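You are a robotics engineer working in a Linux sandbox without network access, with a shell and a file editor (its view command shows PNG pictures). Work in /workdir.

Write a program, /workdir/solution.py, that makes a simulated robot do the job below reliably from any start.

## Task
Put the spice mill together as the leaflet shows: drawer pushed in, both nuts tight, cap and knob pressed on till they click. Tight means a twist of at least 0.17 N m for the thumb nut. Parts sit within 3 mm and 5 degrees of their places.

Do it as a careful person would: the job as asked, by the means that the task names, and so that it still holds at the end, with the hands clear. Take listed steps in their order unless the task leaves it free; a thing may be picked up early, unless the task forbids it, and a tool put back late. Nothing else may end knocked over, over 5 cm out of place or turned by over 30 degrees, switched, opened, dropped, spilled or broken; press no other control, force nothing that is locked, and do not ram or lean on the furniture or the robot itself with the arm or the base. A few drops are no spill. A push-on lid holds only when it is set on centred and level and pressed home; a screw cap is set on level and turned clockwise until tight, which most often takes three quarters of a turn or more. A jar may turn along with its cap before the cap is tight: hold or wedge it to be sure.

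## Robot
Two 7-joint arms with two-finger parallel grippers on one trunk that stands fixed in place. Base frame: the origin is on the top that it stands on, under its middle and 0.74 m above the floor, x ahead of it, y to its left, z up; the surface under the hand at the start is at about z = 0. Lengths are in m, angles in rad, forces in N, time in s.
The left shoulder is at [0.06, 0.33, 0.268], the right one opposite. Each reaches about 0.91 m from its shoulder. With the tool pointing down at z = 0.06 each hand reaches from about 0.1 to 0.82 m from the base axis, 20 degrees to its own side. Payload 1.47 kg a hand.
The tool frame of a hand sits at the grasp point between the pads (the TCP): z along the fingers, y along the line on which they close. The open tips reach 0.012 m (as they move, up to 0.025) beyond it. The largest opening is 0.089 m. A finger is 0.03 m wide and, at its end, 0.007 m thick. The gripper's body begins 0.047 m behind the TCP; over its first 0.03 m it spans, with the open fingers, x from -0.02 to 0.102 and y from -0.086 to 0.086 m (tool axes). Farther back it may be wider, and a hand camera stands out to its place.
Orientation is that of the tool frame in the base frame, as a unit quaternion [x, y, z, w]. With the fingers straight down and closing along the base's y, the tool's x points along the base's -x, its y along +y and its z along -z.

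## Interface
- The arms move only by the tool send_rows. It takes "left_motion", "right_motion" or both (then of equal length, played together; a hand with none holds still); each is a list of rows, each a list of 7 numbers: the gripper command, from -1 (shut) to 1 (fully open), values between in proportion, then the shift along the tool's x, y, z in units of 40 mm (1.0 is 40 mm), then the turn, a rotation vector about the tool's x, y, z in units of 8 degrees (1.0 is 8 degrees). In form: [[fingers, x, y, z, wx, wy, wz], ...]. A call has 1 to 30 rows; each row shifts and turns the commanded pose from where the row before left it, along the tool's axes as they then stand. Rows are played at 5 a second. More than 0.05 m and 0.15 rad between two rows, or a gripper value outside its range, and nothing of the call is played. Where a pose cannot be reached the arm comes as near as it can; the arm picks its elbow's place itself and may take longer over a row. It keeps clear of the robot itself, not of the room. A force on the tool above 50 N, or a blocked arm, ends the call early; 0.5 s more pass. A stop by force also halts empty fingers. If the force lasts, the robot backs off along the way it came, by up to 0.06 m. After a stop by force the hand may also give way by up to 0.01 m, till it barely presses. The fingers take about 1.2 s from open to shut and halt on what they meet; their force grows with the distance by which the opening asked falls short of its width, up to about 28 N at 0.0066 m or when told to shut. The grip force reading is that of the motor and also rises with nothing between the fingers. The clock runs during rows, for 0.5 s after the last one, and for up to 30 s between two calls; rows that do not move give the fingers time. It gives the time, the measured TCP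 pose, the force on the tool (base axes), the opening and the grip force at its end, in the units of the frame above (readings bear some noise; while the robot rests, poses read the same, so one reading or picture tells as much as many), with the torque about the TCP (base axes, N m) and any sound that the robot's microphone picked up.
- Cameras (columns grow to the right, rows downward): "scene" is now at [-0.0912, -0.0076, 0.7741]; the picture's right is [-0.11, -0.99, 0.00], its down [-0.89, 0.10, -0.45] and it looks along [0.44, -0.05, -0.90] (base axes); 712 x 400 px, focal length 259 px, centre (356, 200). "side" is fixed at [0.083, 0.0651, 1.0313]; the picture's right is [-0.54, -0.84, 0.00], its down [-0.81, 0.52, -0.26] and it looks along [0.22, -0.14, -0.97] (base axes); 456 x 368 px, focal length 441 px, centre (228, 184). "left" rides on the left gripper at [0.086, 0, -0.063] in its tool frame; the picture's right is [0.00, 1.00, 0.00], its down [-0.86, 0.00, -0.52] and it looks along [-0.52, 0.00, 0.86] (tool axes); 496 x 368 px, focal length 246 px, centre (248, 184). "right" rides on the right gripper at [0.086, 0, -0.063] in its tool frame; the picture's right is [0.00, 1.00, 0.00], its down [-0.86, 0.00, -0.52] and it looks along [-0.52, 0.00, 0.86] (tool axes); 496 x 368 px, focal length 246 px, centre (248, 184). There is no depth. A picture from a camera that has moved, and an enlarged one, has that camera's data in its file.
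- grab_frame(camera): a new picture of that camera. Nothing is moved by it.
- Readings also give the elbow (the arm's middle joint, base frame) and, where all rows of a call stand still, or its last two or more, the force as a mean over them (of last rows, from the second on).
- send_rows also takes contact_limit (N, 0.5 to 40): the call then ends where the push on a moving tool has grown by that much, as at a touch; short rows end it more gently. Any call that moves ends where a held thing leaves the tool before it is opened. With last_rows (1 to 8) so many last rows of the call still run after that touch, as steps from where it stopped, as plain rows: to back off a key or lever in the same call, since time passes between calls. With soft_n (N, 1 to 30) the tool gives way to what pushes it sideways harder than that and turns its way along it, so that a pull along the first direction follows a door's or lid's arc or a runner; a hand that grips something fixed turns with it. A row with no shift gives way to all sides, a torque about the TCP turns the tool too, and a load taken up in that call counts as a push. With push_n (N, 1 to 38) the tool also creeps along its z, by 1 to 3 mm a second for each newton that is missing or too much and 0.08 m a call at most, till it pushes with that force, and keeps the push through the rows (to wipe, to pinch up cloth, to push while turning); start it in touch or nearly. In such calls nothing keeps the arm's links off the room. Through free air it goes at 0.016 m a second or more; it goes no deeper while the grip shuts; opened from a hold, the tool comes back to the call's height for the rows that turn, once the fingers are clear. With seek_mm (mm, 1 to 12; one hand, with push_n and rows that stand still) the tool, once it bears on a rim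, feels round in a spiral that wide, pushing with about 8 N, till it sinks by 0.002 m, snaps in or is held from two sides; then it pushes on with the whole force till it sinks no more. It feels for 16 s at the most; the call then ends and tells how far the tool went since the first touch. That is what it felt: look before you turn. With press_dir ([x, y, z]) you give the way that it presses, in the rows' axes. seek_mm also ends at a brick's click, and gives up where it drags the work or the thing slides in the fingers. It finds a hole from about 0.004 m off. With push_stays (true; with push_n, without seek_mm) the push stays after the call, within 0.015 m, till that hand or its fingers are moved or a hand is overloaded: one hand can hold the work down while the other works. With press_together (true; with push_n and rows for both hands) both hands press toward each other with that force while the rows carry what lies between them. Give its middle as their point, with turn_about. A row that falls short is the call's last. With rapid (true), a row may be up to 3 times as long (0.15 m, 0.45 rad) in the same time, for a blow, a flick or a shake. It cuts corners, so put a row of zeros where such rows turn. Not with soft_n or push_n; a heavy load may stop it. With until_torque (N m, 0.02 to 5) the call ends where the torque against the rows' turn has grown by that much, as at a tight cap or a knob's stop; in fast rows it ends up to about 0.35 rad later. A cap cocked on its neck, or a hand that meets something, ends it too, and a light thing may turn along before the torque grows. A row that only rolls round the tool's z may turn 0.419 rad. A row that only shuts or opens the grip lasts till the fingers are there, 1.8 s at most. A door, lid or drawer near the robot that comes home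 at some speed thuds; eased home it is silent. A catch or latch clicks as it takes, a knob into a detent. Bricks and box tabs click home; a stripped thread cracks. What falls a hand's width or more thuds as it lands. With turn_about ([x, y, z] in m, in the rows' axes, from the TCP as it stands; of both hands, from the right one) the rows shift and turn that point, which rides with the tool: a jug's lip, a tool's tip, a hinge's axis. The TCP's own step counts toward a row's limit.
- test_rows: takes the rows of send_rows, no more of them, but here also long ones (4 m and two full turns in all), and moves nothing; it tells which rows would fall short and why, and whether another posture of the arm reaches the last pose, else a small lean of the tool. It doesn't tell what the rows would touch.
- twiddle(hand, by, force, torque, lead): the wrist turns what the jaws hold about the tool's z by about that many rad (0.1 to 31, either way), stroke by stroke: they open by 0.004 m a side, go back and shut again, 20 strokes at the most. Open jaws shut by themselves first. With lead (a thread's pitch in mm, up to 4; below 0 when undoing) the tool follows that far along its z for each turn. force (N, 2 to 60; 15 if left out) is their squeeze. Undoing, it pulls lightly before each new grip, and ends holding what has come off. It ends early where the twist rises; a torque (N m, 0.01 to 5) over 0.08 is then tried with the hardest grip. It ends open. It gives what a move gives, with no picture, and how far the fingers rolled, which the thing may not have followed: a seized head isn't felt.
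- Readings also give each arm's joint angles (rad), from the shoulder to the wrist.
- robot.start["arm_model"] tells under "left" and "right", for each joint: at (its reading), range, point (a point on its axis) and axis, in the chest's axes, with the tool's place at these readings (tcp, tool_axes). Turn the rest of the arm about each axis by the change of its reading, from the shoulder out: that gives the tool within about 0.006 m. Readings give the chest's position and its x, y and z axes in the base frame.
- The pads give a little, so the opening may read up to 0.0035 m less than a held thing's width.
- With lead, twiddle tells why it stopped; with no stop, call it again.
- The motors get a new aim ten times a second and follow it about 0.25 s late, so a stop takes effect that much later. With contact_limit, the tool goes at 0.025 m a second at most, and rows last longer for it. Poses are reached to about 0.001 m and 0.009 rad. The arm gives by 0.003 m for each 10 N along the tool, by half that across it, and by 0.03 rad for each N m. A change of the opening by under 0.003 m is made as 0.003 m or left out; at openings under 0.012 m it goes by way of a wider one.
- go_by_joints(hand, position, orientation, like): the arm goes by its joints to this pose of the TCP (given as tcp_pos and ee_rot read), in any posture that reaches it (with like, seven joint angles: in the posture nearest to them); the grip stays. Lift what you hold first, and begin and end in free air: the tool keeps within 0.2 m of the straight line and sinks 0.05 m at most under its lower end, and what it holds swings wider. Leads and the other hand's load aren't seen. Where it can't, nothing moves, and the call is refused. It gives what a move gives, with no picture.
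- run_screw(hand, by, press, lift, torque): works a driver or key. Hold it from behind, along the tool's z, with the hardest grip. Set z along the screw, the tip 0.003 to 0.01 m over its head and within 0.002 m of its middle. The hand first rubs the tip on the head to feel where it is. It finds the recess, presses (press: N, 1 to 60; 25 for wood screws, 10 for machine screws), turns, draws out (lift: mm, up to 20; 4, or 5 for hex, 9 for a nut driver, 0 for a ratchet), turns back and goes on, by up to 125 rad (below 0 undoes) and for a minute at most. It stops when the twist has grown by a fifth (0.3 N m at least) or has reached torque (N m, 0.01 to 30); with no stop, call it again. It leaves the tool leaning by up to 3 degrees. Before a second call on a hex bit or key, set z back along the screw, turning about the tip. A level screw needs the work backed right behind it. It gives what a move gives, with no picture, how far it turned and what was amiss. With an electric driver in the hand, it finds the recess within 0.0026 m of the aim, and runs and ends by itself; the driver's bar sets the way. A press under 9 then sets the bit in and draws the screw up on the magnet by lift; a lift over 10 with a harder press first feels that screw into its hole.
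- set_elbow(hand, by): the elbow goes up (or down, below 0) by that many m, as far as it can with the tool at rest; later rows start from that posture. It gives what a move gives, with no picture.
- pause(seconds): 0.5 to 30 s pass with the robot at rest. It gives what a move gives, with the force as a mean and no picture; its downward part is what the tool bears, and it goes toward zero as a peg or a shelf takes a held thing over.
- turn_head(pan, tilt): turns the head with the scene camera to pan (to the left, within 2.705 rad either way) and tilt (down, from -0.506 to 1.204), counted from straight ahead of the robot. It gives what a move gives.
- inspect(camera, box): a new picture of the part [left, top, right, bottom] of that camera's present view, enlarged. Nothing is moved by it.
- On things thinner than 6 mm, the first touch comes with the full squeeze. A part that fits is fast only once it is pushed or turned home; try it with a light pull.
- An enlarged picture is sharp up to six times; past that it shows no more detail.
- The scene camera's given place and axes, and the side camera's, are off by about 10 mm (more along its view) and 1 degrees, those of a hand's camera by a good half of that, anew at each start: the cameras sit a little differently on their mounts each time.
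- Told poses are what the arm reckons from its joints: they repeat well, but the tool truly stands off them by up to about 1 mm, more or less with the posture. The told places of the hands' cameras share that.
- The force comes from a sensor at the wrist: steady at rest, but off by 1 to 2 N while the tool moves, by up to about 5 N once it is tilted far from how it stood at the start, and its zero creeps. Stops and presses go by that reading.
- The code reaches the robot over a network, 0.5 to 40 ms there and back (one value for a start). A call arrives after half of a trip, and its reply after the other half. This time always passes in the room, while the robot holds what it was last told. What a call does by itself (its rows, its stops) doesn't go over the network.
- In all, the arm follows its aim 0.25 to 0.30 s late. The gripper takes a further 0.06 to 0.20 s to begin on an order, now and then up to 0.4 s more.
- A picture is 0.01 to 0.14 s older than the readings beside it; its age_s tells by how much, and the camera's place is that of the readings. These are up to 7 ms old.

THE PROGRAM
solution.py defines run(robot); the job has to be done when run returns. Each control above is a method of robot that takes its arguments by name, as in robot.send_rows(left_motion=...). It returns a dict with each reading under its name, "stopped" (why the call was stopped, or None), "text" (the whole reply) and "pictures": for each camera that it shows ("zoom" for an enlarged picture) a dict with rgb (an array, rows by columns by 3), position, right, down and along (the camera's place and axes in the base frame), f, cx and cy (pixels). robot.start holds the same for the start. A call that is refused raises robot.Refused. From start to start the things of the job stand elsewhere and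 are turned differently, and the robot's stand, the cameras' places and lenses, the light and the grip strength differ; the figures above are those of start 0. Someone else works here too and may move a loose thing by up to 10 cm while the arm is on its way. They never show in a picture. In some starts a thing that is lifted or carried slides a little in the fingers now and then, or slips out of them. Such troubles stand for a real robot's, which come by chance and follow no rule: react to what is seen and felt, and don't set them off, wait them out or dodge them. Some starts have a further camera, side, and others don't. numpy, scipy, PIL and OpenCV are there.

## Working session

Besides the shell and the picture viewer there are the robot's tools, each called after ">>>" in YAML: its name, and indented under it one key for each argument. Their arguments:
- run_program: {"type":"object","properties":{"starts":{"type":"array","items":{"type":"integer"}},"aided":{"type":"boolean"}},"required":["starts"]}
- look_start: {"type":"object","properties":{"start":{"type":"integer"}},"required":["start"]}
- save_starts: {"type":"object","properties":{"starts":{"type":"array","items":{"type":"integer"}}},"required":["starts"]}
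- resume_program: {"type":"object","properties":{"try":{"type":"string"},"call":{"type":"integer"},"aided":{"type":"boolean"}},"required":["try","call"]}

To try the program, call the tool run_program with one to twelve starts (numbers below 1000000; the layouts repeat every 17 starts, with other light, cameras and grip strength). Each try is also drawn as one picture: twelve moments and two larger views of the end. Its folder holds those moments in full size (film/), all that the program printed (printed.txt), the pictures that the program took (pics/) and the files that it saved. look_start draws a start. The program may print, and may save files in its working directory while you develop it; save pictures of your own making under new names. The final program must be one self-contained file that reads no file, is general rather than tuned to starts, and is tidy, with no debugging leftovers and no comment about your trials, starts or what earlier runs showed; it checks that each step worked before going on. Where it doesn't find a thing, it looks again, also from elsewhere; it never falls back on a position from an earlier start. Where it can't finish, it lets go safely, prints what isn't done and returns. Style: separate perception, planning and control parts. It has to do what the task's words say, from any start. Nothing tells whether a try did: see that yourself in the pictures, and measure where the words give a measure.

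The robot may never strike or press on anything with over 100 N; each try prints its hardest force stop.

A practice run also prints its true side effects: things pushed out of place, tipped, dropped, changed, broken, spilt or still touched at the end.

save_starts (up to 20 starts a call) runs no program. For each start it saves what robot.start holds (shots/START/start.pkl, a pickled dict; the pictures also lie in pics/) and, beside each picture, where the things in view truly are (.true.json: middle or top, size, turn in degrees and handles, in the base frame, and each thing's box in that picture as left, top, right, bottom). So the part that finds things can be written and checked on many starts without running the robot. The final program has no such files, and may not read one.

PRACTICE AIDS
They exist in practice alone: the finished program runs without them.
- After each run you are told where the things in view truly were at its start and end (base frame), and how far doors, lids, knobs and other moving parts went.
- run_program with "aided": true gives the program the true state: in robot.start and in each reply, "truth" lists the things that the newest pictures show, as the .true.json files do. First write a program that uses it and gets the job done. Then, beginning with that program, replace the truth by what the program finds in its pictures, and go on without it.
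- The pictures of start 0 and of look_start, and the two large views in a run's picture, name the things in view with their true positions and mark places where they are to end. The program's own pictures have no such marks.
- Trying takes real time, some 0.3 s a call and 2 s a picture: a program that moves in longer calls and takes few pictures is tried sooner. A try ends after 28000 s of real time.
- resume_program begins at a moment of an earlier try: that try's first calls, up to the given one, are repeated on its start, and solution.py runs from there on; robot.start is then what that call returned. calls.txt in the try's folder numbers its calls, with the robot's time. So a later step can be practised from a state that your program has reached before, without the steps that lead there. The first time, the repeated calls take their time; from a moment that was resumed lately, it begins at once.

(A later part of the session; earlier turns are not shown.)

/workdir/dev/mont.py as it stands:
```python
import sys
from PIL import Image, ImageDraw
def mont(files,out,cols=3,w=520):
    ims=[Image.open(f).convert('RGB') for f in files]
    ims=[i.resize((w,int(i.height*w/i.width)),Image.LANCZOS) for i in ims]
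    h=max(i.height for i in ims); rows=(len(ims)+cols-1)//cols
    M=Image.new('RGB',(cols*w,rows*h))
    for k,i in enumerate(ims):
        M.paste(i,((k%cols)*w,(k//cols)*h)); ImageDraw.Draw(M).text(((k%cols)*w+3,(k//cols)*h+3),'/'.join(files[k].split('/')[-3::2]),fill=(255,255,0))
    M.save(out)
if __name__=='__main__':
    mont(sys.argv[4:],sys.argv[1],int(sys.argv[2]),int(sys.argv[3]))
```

```bash
cd /workdir; d=$(ls -d runs/*|tail -1); cut -c1-200 $d/log.txt | grep -vE "^(left|right)_" ;  python3 dev/mont.py pics/m.png 2 700 $d/pics/*_zoom.png
```

```text
left go [-0.24 -0.69 -0.01  2.4  -0.01  1.43 -0.25] [0.33 0.4  0.31] err [-0.4  0.1  0.2] [0.   0.11 0.  ] F [ 0.  -0.4 -0.2] M [0.05 0.   0.  ] op 0.0887 q [-0.26, -0.696, 0.003, 2.403, 0.003, 1.433,
right go [ 0.   -0.73  0.    2.42  0.    1.45  0.  ] [ 0.33 -0.33  0.31] err [-0.1  0.2 -0.2] [-0.11  0.   -0.23] F [0.1 0.  0.1] M [0.   0.02 0.  ] op 0.0887 q [0.021, -0.728, -0.012, 2.423, -0.01, 1
right move [ 0.33 -0.23  0.12] err [ 0.6 -0.1  0.6] [0.   0.   0.16] F [ 0.   0.  -0.1] M [-0.01 -0.01  0.  ] op 0.0887 q [-0.241, -0.564, 0.634, 2.803, 0.431, 0.857, 1.597] t 10.4  
moved [ 0.6 -0.1  0.6] [ 0.    0.   -0.16] [ 0.   0.  -0.1] 10.4
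pause [ 0.5 -0.2  0.7] [ 0.    0.   -0.08] [ 0.  -0.1  0. ] 11.5
pause [ 0.5 -0.1  0.7] [ 0.    0.   -0.08] [ 0.  -0.1  0.1] 12.5
zero [ 0.5 -0.1  0.7] [ 0.    0.   -0.08] [-0.2  0.1  0. ] 13.3
zero [ 0.5 -0.1  0.7] [ 0.    0.   -0.08] [-0.2  0.  -0.1] 14.1
corr [ 0.2 -0.4 -0.5] [ 0.    0.   -0.08] [0.  0.  0.2] 14.9
corr [0.4 0.9 0.5] [ 0.    0.   -0.08] [-0.1  0.   0.1] 15.7
corr [-0.8 -0.1 -0.4] [ 0.    0.   -0.08] [-0.1  0.1 -0.2] 16.5
corr [ 0.3 -0.5  0.4] [ 0.    0.   -0.08] [-0.2 -0.1  0.2] 17.2
x+0.2 (base -y) [ 0.2 -0.6  0.3] [ 0.    0.   -0.08] [-0.1 -0.3  0.3] 18.0
x+0.2 (base -y) [ 0.2 -0.5  0.3] [ 0.    0.   -0.08] [-0.2 -0.2  0.2] 18.8
x+0.2 (base -y) [ 0.2 -0.5  0.3] [ 0.    0.   -0.08] [ 0.  -0.2  0.1] 19.6
x+0.2 (base -y) [ 0.3 -1.4  0.3] [ 0.    0.   -0.08] [ 0.  -0.3  0. ] 20.4
x+0.2 (base -y) [ 0.4 -1.3  0.3] [ 0.    0.   -0.08] [ 0.  -0.2  0.1] 21.2
z+0.2 [ 0.4 -1.3  0.3] [ 0.    0.   -0.08] [ 0.1 -0.4  0. ] 22.0
z+0.2 [ 0.4 -1.3  0.3] [ 0.    0.   -0.08] [ 0.1 -0.1  0.1] 22.8
z+0.2 [ 0.1 -1.2 -0.8] [ 0.    0.   -0.08] [ 0.1 -0.1 -0.1] 23.6
z+0.2 [ 0.2 -1.1 -0.7] [ 0.    0.   -0.08] [-0.1  0.  -0.1] 24.4
z+0.2 [ 0.2 -1.1 -0.8] [ 0.    0.   -0.08] [-0.1  0.  -0.2] 25.2
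mount [ 85.9   -0.12 -63.7 ] [-0.5164 -0.0012  0.8563] [-9.e-04  1.e+00  8.e-04]
mount [ 85.9   -0.12 -63.7 ] [-0.5164 -0.0012  0.8563] [-9.e-04  1.e+00  8.e-04]
mount [ 85.9   -0.12 -63.8 ] [-0.5164 -0.0012  0.8563] [-9.e-04  1.e+00  9.e-04]
right move [ 0.36 -0.2   0.16] err [-0.4 -0.6  0. ] [ 0.    0.   -0.32] F [0.4 0.  0.1] M [0.   0.05 0.  ] op 0.0887 q [-0.276, -0.508, 0.665, 2.628, 0.375, 0.96, 1.669] t 29.4  
moved [-0.4 -0.6  0. ] [0.   0.   0.32] [0.4 0.  0.1] 29.4
pause [-0.3 -0.6  0. ] [ 0.08 -0.08  0.32] [0.3 0.  0.2] 30.4
pause [-0.3 -0.6  0. ] [ 0.08 -0.08  0.32] [0.1 0.  0.1] 31.4
zero [-0.3 -0.6  0. ] [ 0.08 -0.08  0.32] [0.3 0.  0.1] 32.2
zero [-0.3 -0.6  0. ] [ 0.08 -0.08  0.32] [0.3 0.1 0.1] 33.0
corr [ 0.8  0.5 -0.4] [ 0.08 -0.08 -0.16] [ 0.  -0.2  0. ] 33.8
corr [-0.5  0.6 -0.2] [ 0.08 -0.08 -0.16] [-0.1  0.2  0. ] 34.6
corr [-0.1 -0.6  0.9] [0.24 0.41 0.32] [ 0.1 -0.1  0.1] 35.4
corr [-0.4 -0.6 -0.2] [-0.32 -0.   -0.16] [ 0.1 -0.1  0. ] 36.2
x+0.2 (base -y) [-0.3 -0.5 -0.1] [-0.41 -0.08 -0.16] [0.2 0.  0.1] 37.0
x+0.2 (base -y) [-0.3 -0.5 -0.1] [-0.32 -0.   -0.16] [ 0.2 -0.1 -0.1] 37.8
x+0.2 (base -y) [-0.3 -0.5 -0.1] [-0.41 -0.08 -0.16] [ 0.2  0.  -0.1] 38.5
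x+0.2 (base -y) [-0.3 -0.5 -0.1] [-0.41 -0.08 -0.16] [ 0.2 -0.1  0. ] 39.3
x+0.2 (base -y) [-0.3 -0.5 -0.1] [-0.41 -0.08 -0.16] [ 0.2 -0.1  0.1] 40.1
z+0.2 [-0.3 -0.5 -0.1] [-0.41 -0.08 -0.16] [0. 0. 0.] 40.9
z+0.2 [-0.3 -0.5 -0.1] [-0.41 -0.08 -0.16] [ 0.3 -0.1 -0.1] 41.7
z+0.2 [-0.5 -0.4 -1.3] [-0.32 -0.   -0.16] [ 0.1 -0.1  0. ] 42.5
z+0.2 [-0.5 -0.4 -1.2] [-0.32 -0.   -0.16] [ 0.1 -0.1  0.1] 43.3
z+0.2 [-0.5 -0.4 -1.2] [-0.32 -0.   -0.16] [0. 0. 0.] 44.1
mount [ 85.56  -0.24 -63.92] [-0.5149 -0.0015  0.8573] [-0.0012  1.      0.0011]
mount [ 85.56  -0.24 -63.92] [-0.5149 -0.0015  0.8573] [-0.0012  1.      0.0011]
mount [ 85.56  -0.24 -63.92] [-0.5149 -0.0015  0.8573] [-0.0012  1.      0.0011]
grip 0.0887 0.0887 0.1 48.1
right move [ 0.33  -0.23   0.045] err [ 0.1 -0.2 -0.1] [0.16 0.   0.16] F [-0.2 -0.2 -0.1] M [ 0.03 -0.03  0.  ] op 0.0887 q [-0.314, -0.262, 0.763, 2.88, 0.393, 0.485, 1.655] t 49.3  
right move [ 0.33 -0.23  0.02] err [ 0.7 -0.5  4.2] [ 0.    0.   -0.16] F [-0.3  0.   1.7] M [ 0.02  0.07 -0.01] op 0.0887 q [-0.38, -0.148, 0.81, 2.887, 0.298, 0.372, 1.71] t 51.0 stopped in row 1 (r
time: 51.0
rest [ 0.7 -0.5 12.2] [0.   0.   0.16] [-0.2  0.   1.2] 52.1
grip 0.024 0.0245 1.3 55.0
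right move [ 0.33  -0.23   0.045] err [-1.6 -0.1 -2.2] [-0.16 -0.   -0.08] F [ 0.   0.  -0.1] M [0.   0.   0.01] op 0.024 q [-0.314, -0.255, 0.764, 2.882, 0.391, 0.48, 1.651] t 55.8  
right move [ 0.33 -0.23  0.02] err [-0.9 -0.4 16.8] [-0.16 -0.   -0.08] F [-0.7 -0.1  1.7] M [-0.02  0.01  0.  ] op 0.024 q [-0.333, -0.223, 0.777, 2.883, 0.368, 0.449, 1.663] t 57.0 stopped in row 1 
time: 57.0
rest [-0.7 -0.4 24.8] [-0.    0.16  0.08] [0.  0.  0.8] 58.0
grip 0.0 0.0 22.6 59.4
right move [ 0.33  -0.23   0.045] err [0.7 0.3 0.5] [ 0.    0.   -0.16] F [ 0.   0.1 -0.1] M [-0.02  0.    0.  ] op 0.0 q [-0.314, -0.262, 0.761, 2.876, 0.391, 0.49, 1.649] t 60.2  
right move [ 0.33 -0.23  0.02] err [ 0.   0.6 16.7] [-0.16 -0.   -0.16] F [-0.5 -0.2  2.6] M [-0.03  0.03  0.  ] op 0.0045 q [-0.335, -0.216, 0.78, 2.88, 0.363, 0.445, 1.672] t 61.4 stopped in row 1 (
time: 61.4
rest [-0.1  0.7 24.7] [-0.    0.16  0.16] [-0.8 -0.1  2.7] 62.4
right move [ 0.33 -0.23  0.25] err [-0.5  0.  -0.6] [ 0.   -0.16 -0.16] F [0.  0.1 0.3] M [-0.02 -0.02  0.01] op 0.0 q [-0.239, -0.752, 0.471, 2.541, 0.328, 1.307, 1.597] t 64.0  
grip 0.0887 0.0887 0.1 66.0
right go [ 0.58 -0.52  0.01  2.46  0.    1.2   0.58] [ 0.33 -0.15  0.25] err [ 0.2  0.2 -0.4] [-0.23 -0.11  0.  ] F [ 0.  -0.1  0. ] M [ 0.02 -0.01  0.01] op 0.0887 q [0.559, -0.511, 0.026, 2.454, 0.0
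left go [-0.1  -0.64 -0.01  2.41  1.02  1.56  1.35] [0.35   0.1517 0.4006] err [-0.5  0.1 -0.1] [0.15 0.14 0.1 ] F [-0.7 -1.1  1.2] M [ 0.3  -0.06  0.09] op 0.0887 q [-0.098, -0.642, -0.01, 2.412, 1.0
grip 0.0887 0.0887 0.1 71.3
right move [ 0.33 -0.15  0.25] err [ 0.2 -0.4  0.5] [ 0.34  0.   -0.34] F [0.  0.1 0.1] M [-0.01  0.    0.01] op 0.0887 q [0.559, -0.518, 0.021, 2.457, 0.017, 1.199, 0.565] t 72.1  
grip 0.0887 0.0887 0.1 72.9
right move [ 0.33 -0.15  0.25] err [-0.1  0.3 -0.1] [-0.08 -0.08 -0.08] F [0. 0. 0.] M [-0.01 -0.01  0.  ] op 0.0887 q [0.876, -0.534, -0.243, 2.457, -0.133, 1.208, -0.859] t 75.9  
grip 0.024 0.024 0.1 77.8
right move [ 0.33 -0.15  0.25] err [-0.5  0.6  0.7] [-0.08 -0.08 -0.  ] F [ 0.1  0.  -0.1] M [0.   0.01 0.  ] op 0.024 q [0.874, -0.534, -0.241, 2.454, -0.133, 1.211, -0.857] t 78.5  
grip 0.0 0.0 22.3 80.0
right move [ 0.33 -0.15  0.25] err [-0.1  0.1  0.5] [-0.24 -0.24  0.49] F [ 0.  -0.3  0. ] M [ 0.04 -0.01  0.01] op 0.0 q [0.215, -0.545, 0.311, 2.452, 0.175, 1.218, 2.002] t 85.2  
```

View /workdir/pics/m.png

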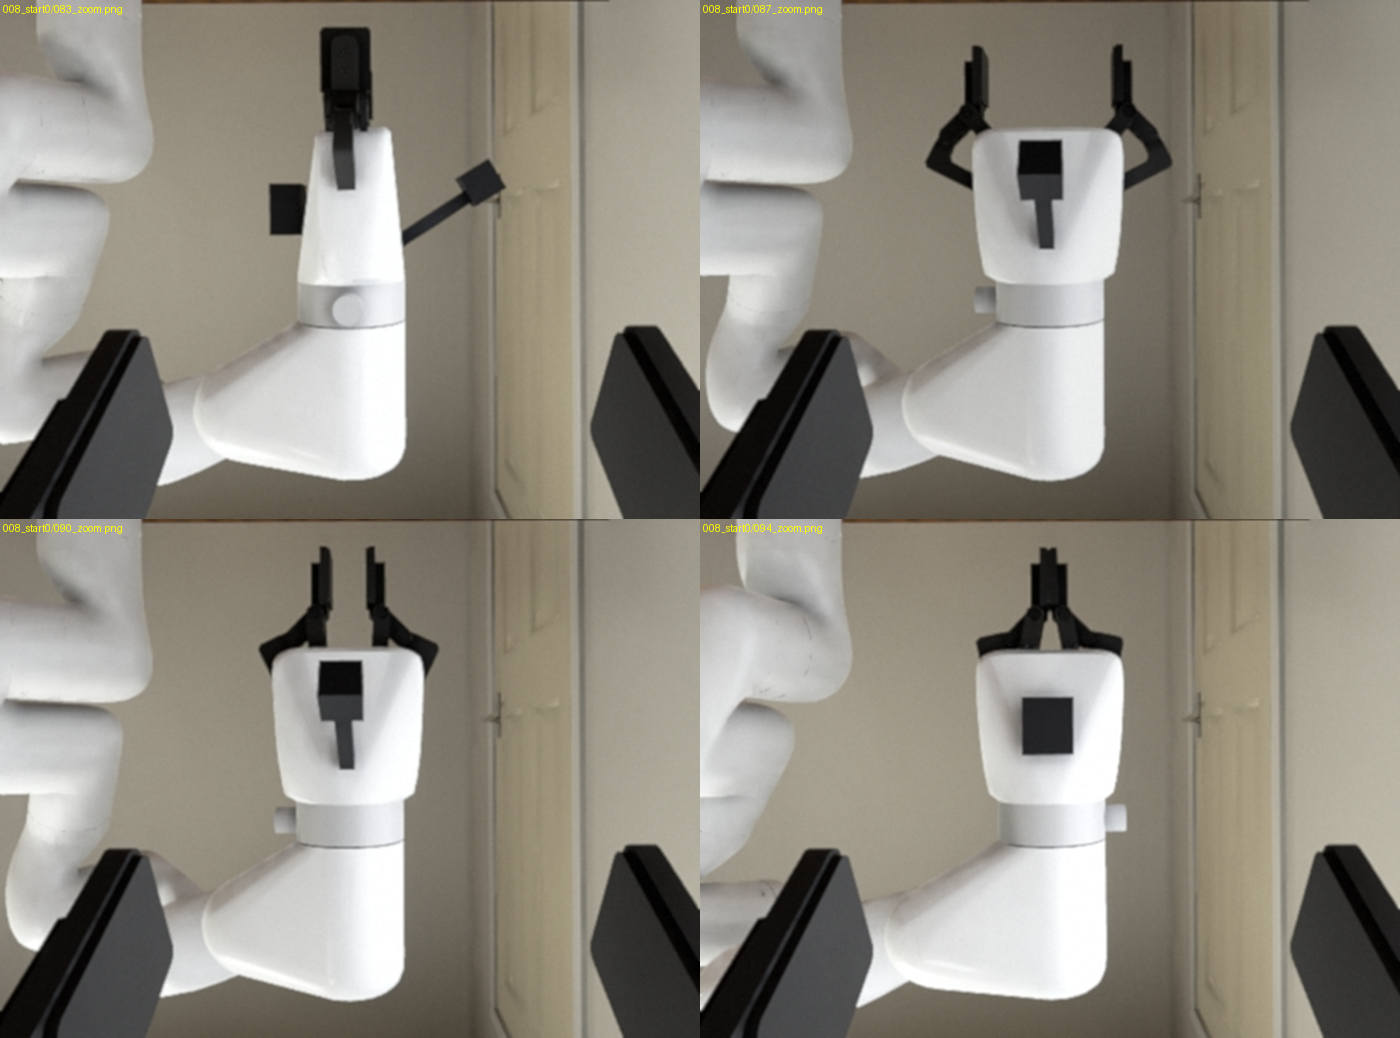

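```bash
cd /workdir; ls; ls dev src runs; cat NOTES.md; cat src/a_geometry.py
```

```text
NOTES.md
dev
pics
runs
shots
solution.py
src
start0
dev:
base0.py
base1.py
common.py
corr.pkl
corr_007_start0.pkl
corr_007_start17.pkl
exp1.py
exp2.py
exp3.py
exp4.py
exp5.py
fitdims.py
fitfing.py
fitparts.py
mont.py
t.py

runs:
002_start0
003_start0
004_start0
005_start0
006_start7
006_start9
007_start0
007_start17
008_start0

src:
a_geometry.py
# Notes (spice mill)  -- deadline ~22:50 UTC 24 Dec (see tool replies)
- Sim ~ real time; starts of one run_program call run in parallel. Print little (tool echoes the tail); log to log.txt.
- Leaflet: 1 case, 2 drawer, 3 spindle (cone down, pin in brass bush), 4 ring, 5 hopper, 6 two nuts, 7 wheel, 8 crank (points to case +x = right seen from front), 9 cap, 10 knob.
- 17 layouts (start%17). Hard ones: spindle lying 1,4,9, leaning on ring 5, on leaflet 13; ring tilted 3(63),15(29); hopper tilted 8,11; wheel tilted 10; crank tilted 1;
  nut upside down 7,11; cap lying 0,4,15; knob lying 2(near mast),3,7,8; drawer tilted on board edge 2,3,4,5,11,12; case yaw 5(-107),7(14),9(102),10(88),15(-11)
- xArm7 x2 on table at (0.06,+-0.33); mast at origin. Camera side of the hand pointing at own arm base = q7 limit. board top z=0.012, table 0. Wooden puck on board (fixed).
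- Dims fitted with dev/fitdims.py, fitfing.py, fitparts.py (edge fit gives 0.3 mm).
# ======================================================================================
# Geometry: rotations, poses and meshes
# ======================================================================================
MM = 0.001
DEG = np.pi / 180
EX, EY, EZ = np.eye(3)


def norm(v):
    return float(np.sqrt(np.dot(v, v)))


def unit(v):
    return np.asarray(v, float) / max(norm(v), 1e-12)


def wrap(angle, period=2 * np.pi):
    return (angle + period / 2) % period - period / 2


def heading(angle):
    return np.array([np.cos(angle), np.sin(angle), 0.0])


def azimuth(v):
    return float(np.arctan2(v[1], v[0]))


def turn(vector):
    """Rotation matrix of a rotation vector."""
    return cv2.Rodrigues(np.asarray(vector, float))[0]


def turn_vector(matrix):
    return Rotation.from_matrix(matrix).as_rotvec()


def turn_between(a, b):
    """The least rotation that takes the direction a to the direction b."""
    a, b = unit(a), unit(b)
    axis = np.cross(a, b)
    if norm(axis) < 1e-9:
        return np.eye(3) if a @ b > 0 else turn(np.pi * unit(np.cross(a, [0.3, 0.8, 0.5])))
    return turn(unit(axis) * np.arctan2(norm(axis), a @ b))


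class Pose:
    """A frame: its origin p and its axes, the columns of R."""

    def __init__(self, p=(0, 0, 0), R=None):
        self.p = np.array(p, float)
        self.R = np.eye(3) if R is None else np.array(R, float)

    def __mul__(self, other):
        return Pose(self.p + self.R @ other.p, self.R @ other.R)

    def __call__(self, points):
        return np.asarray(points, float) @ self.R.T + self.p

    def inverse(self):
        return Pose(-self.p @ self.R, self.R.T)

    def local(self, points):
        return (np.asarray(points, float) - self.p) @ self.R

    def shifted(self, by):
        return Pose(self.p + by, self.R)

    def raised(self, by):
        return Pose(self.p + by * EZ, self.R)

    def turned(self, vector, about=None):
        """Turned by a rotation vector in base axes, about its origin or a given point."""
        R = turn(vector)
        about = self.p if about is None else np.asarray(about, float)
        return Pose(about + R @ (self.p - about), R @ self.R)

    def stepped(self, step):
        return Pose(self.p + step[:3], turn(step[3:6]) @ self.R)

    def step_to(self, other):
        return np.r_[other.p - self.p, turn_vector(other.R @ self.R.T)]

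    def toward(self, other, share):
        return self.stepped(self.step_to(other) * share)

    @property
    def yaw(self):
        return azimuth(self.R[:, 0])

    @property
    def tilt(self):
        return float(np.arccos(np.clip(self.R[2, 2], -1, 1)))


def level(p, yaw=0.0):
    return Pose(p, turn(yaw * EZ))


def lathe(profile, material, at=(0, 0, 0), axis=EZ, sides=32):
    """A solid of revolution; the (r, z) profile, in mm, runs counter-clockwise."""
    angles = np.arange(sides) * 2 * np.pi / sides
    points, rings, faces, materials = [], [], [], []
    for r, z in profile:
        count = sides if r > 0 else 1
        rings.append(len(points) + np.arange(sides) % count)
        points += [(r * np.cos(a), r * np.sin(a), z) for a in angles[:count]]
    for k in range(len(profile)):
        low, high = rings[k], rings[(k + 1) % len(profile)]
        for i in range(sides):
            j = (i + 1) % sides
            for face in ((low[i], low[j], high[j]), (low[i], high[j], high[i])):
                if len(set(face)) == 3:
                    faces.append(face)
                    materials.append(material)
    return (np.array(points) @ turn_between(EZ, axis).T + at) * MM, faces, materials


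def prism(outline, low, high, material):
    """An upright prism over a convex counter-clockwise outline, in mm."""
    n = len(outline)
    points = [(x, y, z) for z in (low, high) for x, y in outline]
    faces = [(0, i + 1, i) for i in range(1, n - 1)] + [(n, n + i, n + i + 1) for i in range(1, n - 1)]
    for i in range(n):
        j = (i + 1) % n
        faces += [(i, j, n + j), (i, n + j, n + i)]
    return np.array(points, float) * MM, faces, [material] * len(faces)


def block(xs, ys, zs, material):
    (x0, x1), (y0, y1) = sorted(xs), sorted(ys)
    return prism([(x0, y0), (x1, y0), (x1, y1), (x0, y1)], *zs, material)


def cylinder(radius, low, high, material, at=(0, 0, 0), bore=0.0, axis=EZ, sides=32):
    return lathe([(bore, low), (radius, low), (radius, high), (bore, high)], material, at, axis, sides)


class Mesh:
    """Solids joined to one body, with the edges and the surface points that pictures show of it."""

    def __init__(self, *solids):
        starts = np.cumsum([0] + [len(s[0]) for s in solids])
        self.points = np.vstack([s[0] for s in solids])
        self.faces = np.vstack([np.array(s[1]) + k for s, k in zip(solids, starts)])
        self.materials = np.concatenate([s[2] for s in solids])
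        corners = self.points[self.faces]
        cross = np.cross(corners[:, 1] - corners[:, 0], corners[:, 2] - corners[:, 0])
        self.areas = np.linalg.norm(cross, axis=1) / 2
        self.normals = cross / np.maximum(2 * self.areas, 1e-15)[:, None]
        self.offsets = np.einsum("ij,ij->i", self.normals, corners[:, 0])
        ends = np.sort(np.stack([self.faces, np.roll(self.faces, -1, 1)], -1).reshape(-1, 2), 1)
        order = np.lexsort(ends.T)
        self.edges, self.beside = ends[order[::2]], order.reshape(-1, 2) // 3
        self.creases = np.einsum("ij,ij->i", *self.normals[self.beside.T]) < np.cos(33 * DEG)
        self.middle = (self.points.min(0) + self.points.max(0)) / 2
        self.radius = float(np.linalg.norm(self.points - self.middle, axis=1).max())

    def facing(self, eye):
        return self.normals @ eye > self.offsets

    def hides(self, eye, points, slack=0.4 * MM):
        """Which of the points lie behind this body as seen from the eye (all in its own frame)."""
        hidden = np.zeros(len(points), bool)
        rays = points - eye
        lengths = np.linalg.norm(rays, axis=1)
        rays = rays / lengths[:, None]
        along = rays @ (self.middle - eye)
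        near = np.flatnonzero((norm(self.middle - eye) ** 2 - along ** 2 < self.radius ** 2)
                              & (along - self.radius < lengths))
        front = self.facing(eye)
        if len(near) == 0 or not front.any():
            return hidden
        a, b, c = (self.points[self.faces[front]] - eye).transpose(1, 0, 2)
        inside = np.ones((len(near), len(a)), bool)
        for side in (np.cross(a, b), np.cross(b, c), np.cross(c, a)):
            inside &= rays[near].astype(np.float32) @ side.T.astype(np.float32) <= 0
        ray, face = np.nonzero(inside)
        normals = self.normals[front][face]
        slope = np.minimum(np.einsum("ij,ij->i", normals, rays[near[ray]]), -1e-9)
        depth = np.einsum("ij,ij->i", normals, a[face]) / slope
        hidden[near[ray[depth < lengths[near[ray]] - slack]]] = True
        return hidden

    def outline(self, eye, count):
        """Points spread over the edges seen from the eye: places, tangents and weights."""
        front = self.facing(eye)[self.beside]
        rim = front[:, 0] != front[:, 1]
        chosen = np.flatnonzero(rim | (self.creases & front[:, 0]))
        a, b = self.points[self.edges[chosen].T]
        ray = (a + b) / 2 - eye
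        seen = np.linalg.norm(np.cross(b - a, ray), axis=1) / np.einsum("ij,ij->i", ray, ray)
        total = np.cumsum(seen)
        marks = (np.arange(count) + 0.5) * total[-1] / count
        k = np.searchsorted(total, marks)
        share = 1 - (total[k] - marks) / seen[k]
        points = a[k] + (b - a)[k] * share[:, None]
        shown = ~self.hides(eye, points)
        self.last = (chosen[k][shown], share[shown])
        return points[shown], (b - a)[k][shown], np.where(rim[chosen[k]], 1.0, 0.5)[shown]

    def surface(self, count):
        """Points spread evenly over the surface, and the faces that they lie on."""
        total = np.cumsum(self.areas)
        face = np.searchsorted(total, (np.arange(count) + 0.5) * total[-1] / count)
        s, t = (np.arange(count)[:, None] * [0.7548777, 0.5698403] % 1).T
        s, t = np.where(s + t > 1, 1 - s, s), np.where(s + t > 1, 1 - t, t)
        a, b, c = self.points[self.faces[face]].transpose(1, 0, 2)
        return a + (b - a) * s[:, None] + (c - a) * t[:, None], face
```

```bash
cd /workdir; cat dev/base1.py; cat dev/common.py; cat dev/mont.py
```

```text
import numpy as np, json, time, pickle, builtins
_log=open("log.txt","w")
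def print(*a): builtins.print(*a,file=_log,flush=True)
from scipy.spatial.transform import Rotation as Rot
CAM_P=np.array([0.086,0,-0.063])
def rotv(v):
    a=np.sqrt(v[0]**2+v[1]**2+v[2]**2)
    if a<1e-12: return np.eye(3)
    x,y,z=np.asarray(v)/a; K=np.array([[0,-z,y],[z,0,-x],[-y,x,0]])
    return np.eye(3)+np.sin(a)*K+(1-np.cos(a))*K@K
def logR(R): return Rot.from_matrix(R).as_rotvec()
def down(az=0.0, pitch=0.0):
    """camera towards azimuth az; pitch>0 : fingers point away from the camera side (camera goes up)"""
    return rotv([0,0,az])@np.diag([1.0,-1.0,-1.0])@rotv([0,pitch,0])
class Kin:
    def __init__(s,m,chest):
        s.at=np.array(m['at']); s.lim=np.array(m['range']); s.pt=np.array(m['point'])+chest; s.ax=np.array(m['axis']); s.ax/=np.linalg.norm(s.ax,axis=1)[:,None]
        s.tcp=np.array(m['tcp'])+chest; U,_,V=np.linalg.svd(np.array(m['tool_axes']).T); s.R0=U@V
    def fk(s,q):
        R=np.eye(3); t=np.zeros(3); P=[];A=[]
        for i in range(7):
            P.append(R@s.pt[i]+t); A.append(R@s.ax[i])
            Ri=rotv(s.ax[i]*(q[i]-s.at[i])); t=t+R@(s.pt[i]-Ri@s.pt[i]); R=R@Ri
        return R@s.tcp+t,R@s.R0,np.array(P),np.array(A)
    def ik(s,p,R,q0,bias=0.3,n=60):
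        q=np.array(q0,float)
        for it in range(n):
            pp,RR,P,A=s.fk(q); e=np.r_[p-pp,0.3*logR(R@RR.T)]
            J=np.vstack([np.cross(A,pp-P).T,0.3*A.T]); Ji=J.T@np.linalg.inv(J@J.T+1e-5*np.eye(6))
            g=np.zeros(7); g[2]=-q[2]*bias
            dq=Ji@e+(np.eye(7)-Ji@J)@g
            m=np.abs(dq).max()
            q=np.clip(q+dq*min(1,0.3/max(m,1e-9)),s.lim[:,0]+0.03,s.lim[:,1]-0.03)
            if m<1e-3: break
        pp,RR,_,_=s.fk(q)
        return q,np.linalg.norm(p-pp)+0.3*np.linalg.norm(logR(R@RR.T))
    def solve(s,p,R):
        best=None
        az=np.arctan2(p[1]-s.pt[0][1],p[0]-s.pt[0][0])*s.ax[0][2]
        for q7 in (0,2,-2):
            q,e=s.ik(p,R,[az,-0.3,0,2.0,0,1.3,q7])
            if e<1e-3: return q,e
            if best is None or e<best[1]: best=(q,e)
        return best
class Arm:
    def __init__(s,robot,side):
        s.robot=robot; s.side=side; s.read(robot.start); s.g=1.0 if s.op>0.085 else -1.0
        s.kin=Kin(pickle.load(open('/workdir/shots/0/start.pkl','rb'))['arm_model'][side],np.array([0,0,0.268]))
    def read(s,r):
        s.r=r; s.p=np.array(r[s.side+'_tcp_pos']); s.R=Rot.from_quat(r[s.side+'_ee_rot']).as_matrix()
        s.F=np.array(r[s.side+'_force']); s.M=np.array(r[s.side+'_moment']); s.op=r[s.side+'_opening']; s.q=r[s.side+'_joint angles']
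        return r
    def rows(s,p,R,step=0.045,astep=0.14):
        rv=logR(s.R.T@R); d=np.array(p)-s.p
        n=max(1,int(np.ceil(max(np.linalg.norm(d)/step,np.linalg.norm(rv)/astep))))
        out=[];Rk=s.R
        for k in range(n):
            out.append([s.g,*(Rk.T@d/n/0.04),*(rv/n/np.radians(8))]); Rk=Rk@rotv(rv/n)
        return [[float(x) for x in r] for r in out]
    def send(s,rows,**k):
        return s.read(s.robot.send_rows(**{s.side+'_motion':rows},**k))
    def rep(s,tag,p,R):
        print(s.side,tag,np.round(p,4),'err',np.round((s.p-p)*1000,1),np.round(np.degrees(logR(R.T@s.R)),2),'F',s.F,'M',s.M,'op',s.op,'q',s.q,'t',s.r['time'],s.r['stopped'] or '',{k:v for k,v in s.r.items() if 'sound' in k or 'hear' in k} or '')
    def move(s,p,R=None,step=0.045,astep=0.14,settle=0,**k):
        R=s.R if R is None else R; p=np.array(p,float)
        rows=s.rows(p,R,step,astep)+[[s.g,0,0,0,0,0,0]]*settle
        for i in range(0,len(rows),30):
            r=s.send(rows[i:i+30],**k)
            if r['stopped']: break
        s.rep('move',p,R)
        return r
    def go(s,p,R):
        p=np.array(p,float); q,e=s.kin.solve(p,R)
        if e>1e-3: print('no ik',p,e,q); return None
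        try: r=s.read(s.robot.go_by_joints(hand=s.side,position=[float(x) for x in p],orientation=[float(x) for x in Rot.from_matrix(R).as_quat()],like=[float(x) for x in q]))
        except s.robot.Refused as ex: print('refused',p,np.round(q,2),ex); return None
        s.rep('go '+str(np.round(q,2)),p,R); return r
    def grip(s,w,n=1):
        s.g=float(np.clip(2*w/0.0887-1,-1,1)); r=s.send([[s.g,0,0,0,0,0,0]]*n); print('grip',w,s.op,r[s.side+'_grip_force'],r['time']); return r
    def aim(s,target,dist,az,pitch):
        R=down(az,pitch); al=R@np.array([-0.5165,0,0.8563])
        return np.array(target)-al*dist-R@CAM_P,R
    def zoom(s,P,half):
        C=s.p+s.R@CAM_P; right=s.R@np.array([0,1,0]); dn=s.R@np.array([-0.8563,0,-0.5165]); al=s.R@np.array([-0.5165,0,0.8563])
        d=np.array(P)-C; f=245.9
        u=248+f*d@right/(d@al); v=184+f*d@dn/(d@al); h=f*half/(d@al)
        box=[int(np.clip(u-h*1.35,0,490)),int(np.clip(v-h,0,360)),int(np.clip(u+h*1.35,5,496)),int(np.clip(v+h,5,368))]
        try: r=s.robot.inspect(camera=s.side,box=box)
        except s.robot.Refused as e: print(e); return None
        return r['pictures']['zoom']
import sys, json, pickle, glob, time, os
import numpy as np, cv2
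from scipy.spatial.transform import Rotation
np.set_printoptions(precision=3,suppress=True,linewidth=170)
def load(*names):
    for n in names: exec(compile(open('/workdir/src/'+n).read(),n,'exec'),globals())
def pic(path):
    d=json.load(open(path.replace('.png','.json')))
    d={k:(np.array(v) if isinstance(v,list) else v) for k,v in d.items()}
    d['rgb']=cv2.imread(path)[:,:,::-1].copy(); return d
def sheet(ims,out,cols=3,w=520):
    ims=[cv2.resize(i,(w,int(i.shape[0]*w/i.shape[1])),interpolation=cv2.INTER_AREA if i.shape[1]>w else cv2.INTER_CUBIC) for i in ims]
    h=max(i.shape[0] for i in ims); rows=(len(ims)+cols-1)//cols
    M=np.zeros((rows*h,cols*w,3),np.uint8)
    for k,i in enumerate(ims): M[(k//cols)*h:(k//cols)*h+i.shape[0],(k%cols)*w:(k%cols+1)*w]=i
    cv2.imwrite(out,M[:,:,::-1])
import sys
from PIL import Image, ImageDraw
def mont(files,out,cols=3,w=520):
    ims=[Image.open(f).convert('RGB') for f in files]
    ims=[i.resize((w,int(i.height*w/i.width)),Image.LANCZOS) for i in ims]
    h=max(i.height for i in ims); rows=(len(ims)+cols-1)//cols
    M=Image.new('RGB',(cols*w,rows*h))
    for k,i in enumerate(ims):
        M.paste(i,((k%cols)*w,(k//cols)*h)); ImageDraw.Draw(M).text(((k%cols)*w+3,(k//cols)*h+3),'/'.join(files[k].split('/')[-3::2]),fill=(255,255,0))
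    M.save(out)
if __name__=='__main__':
    mont(sys.argv[4:],sys.argv[1],int(sys.argv[2]),int(sys.argv[3]))
```

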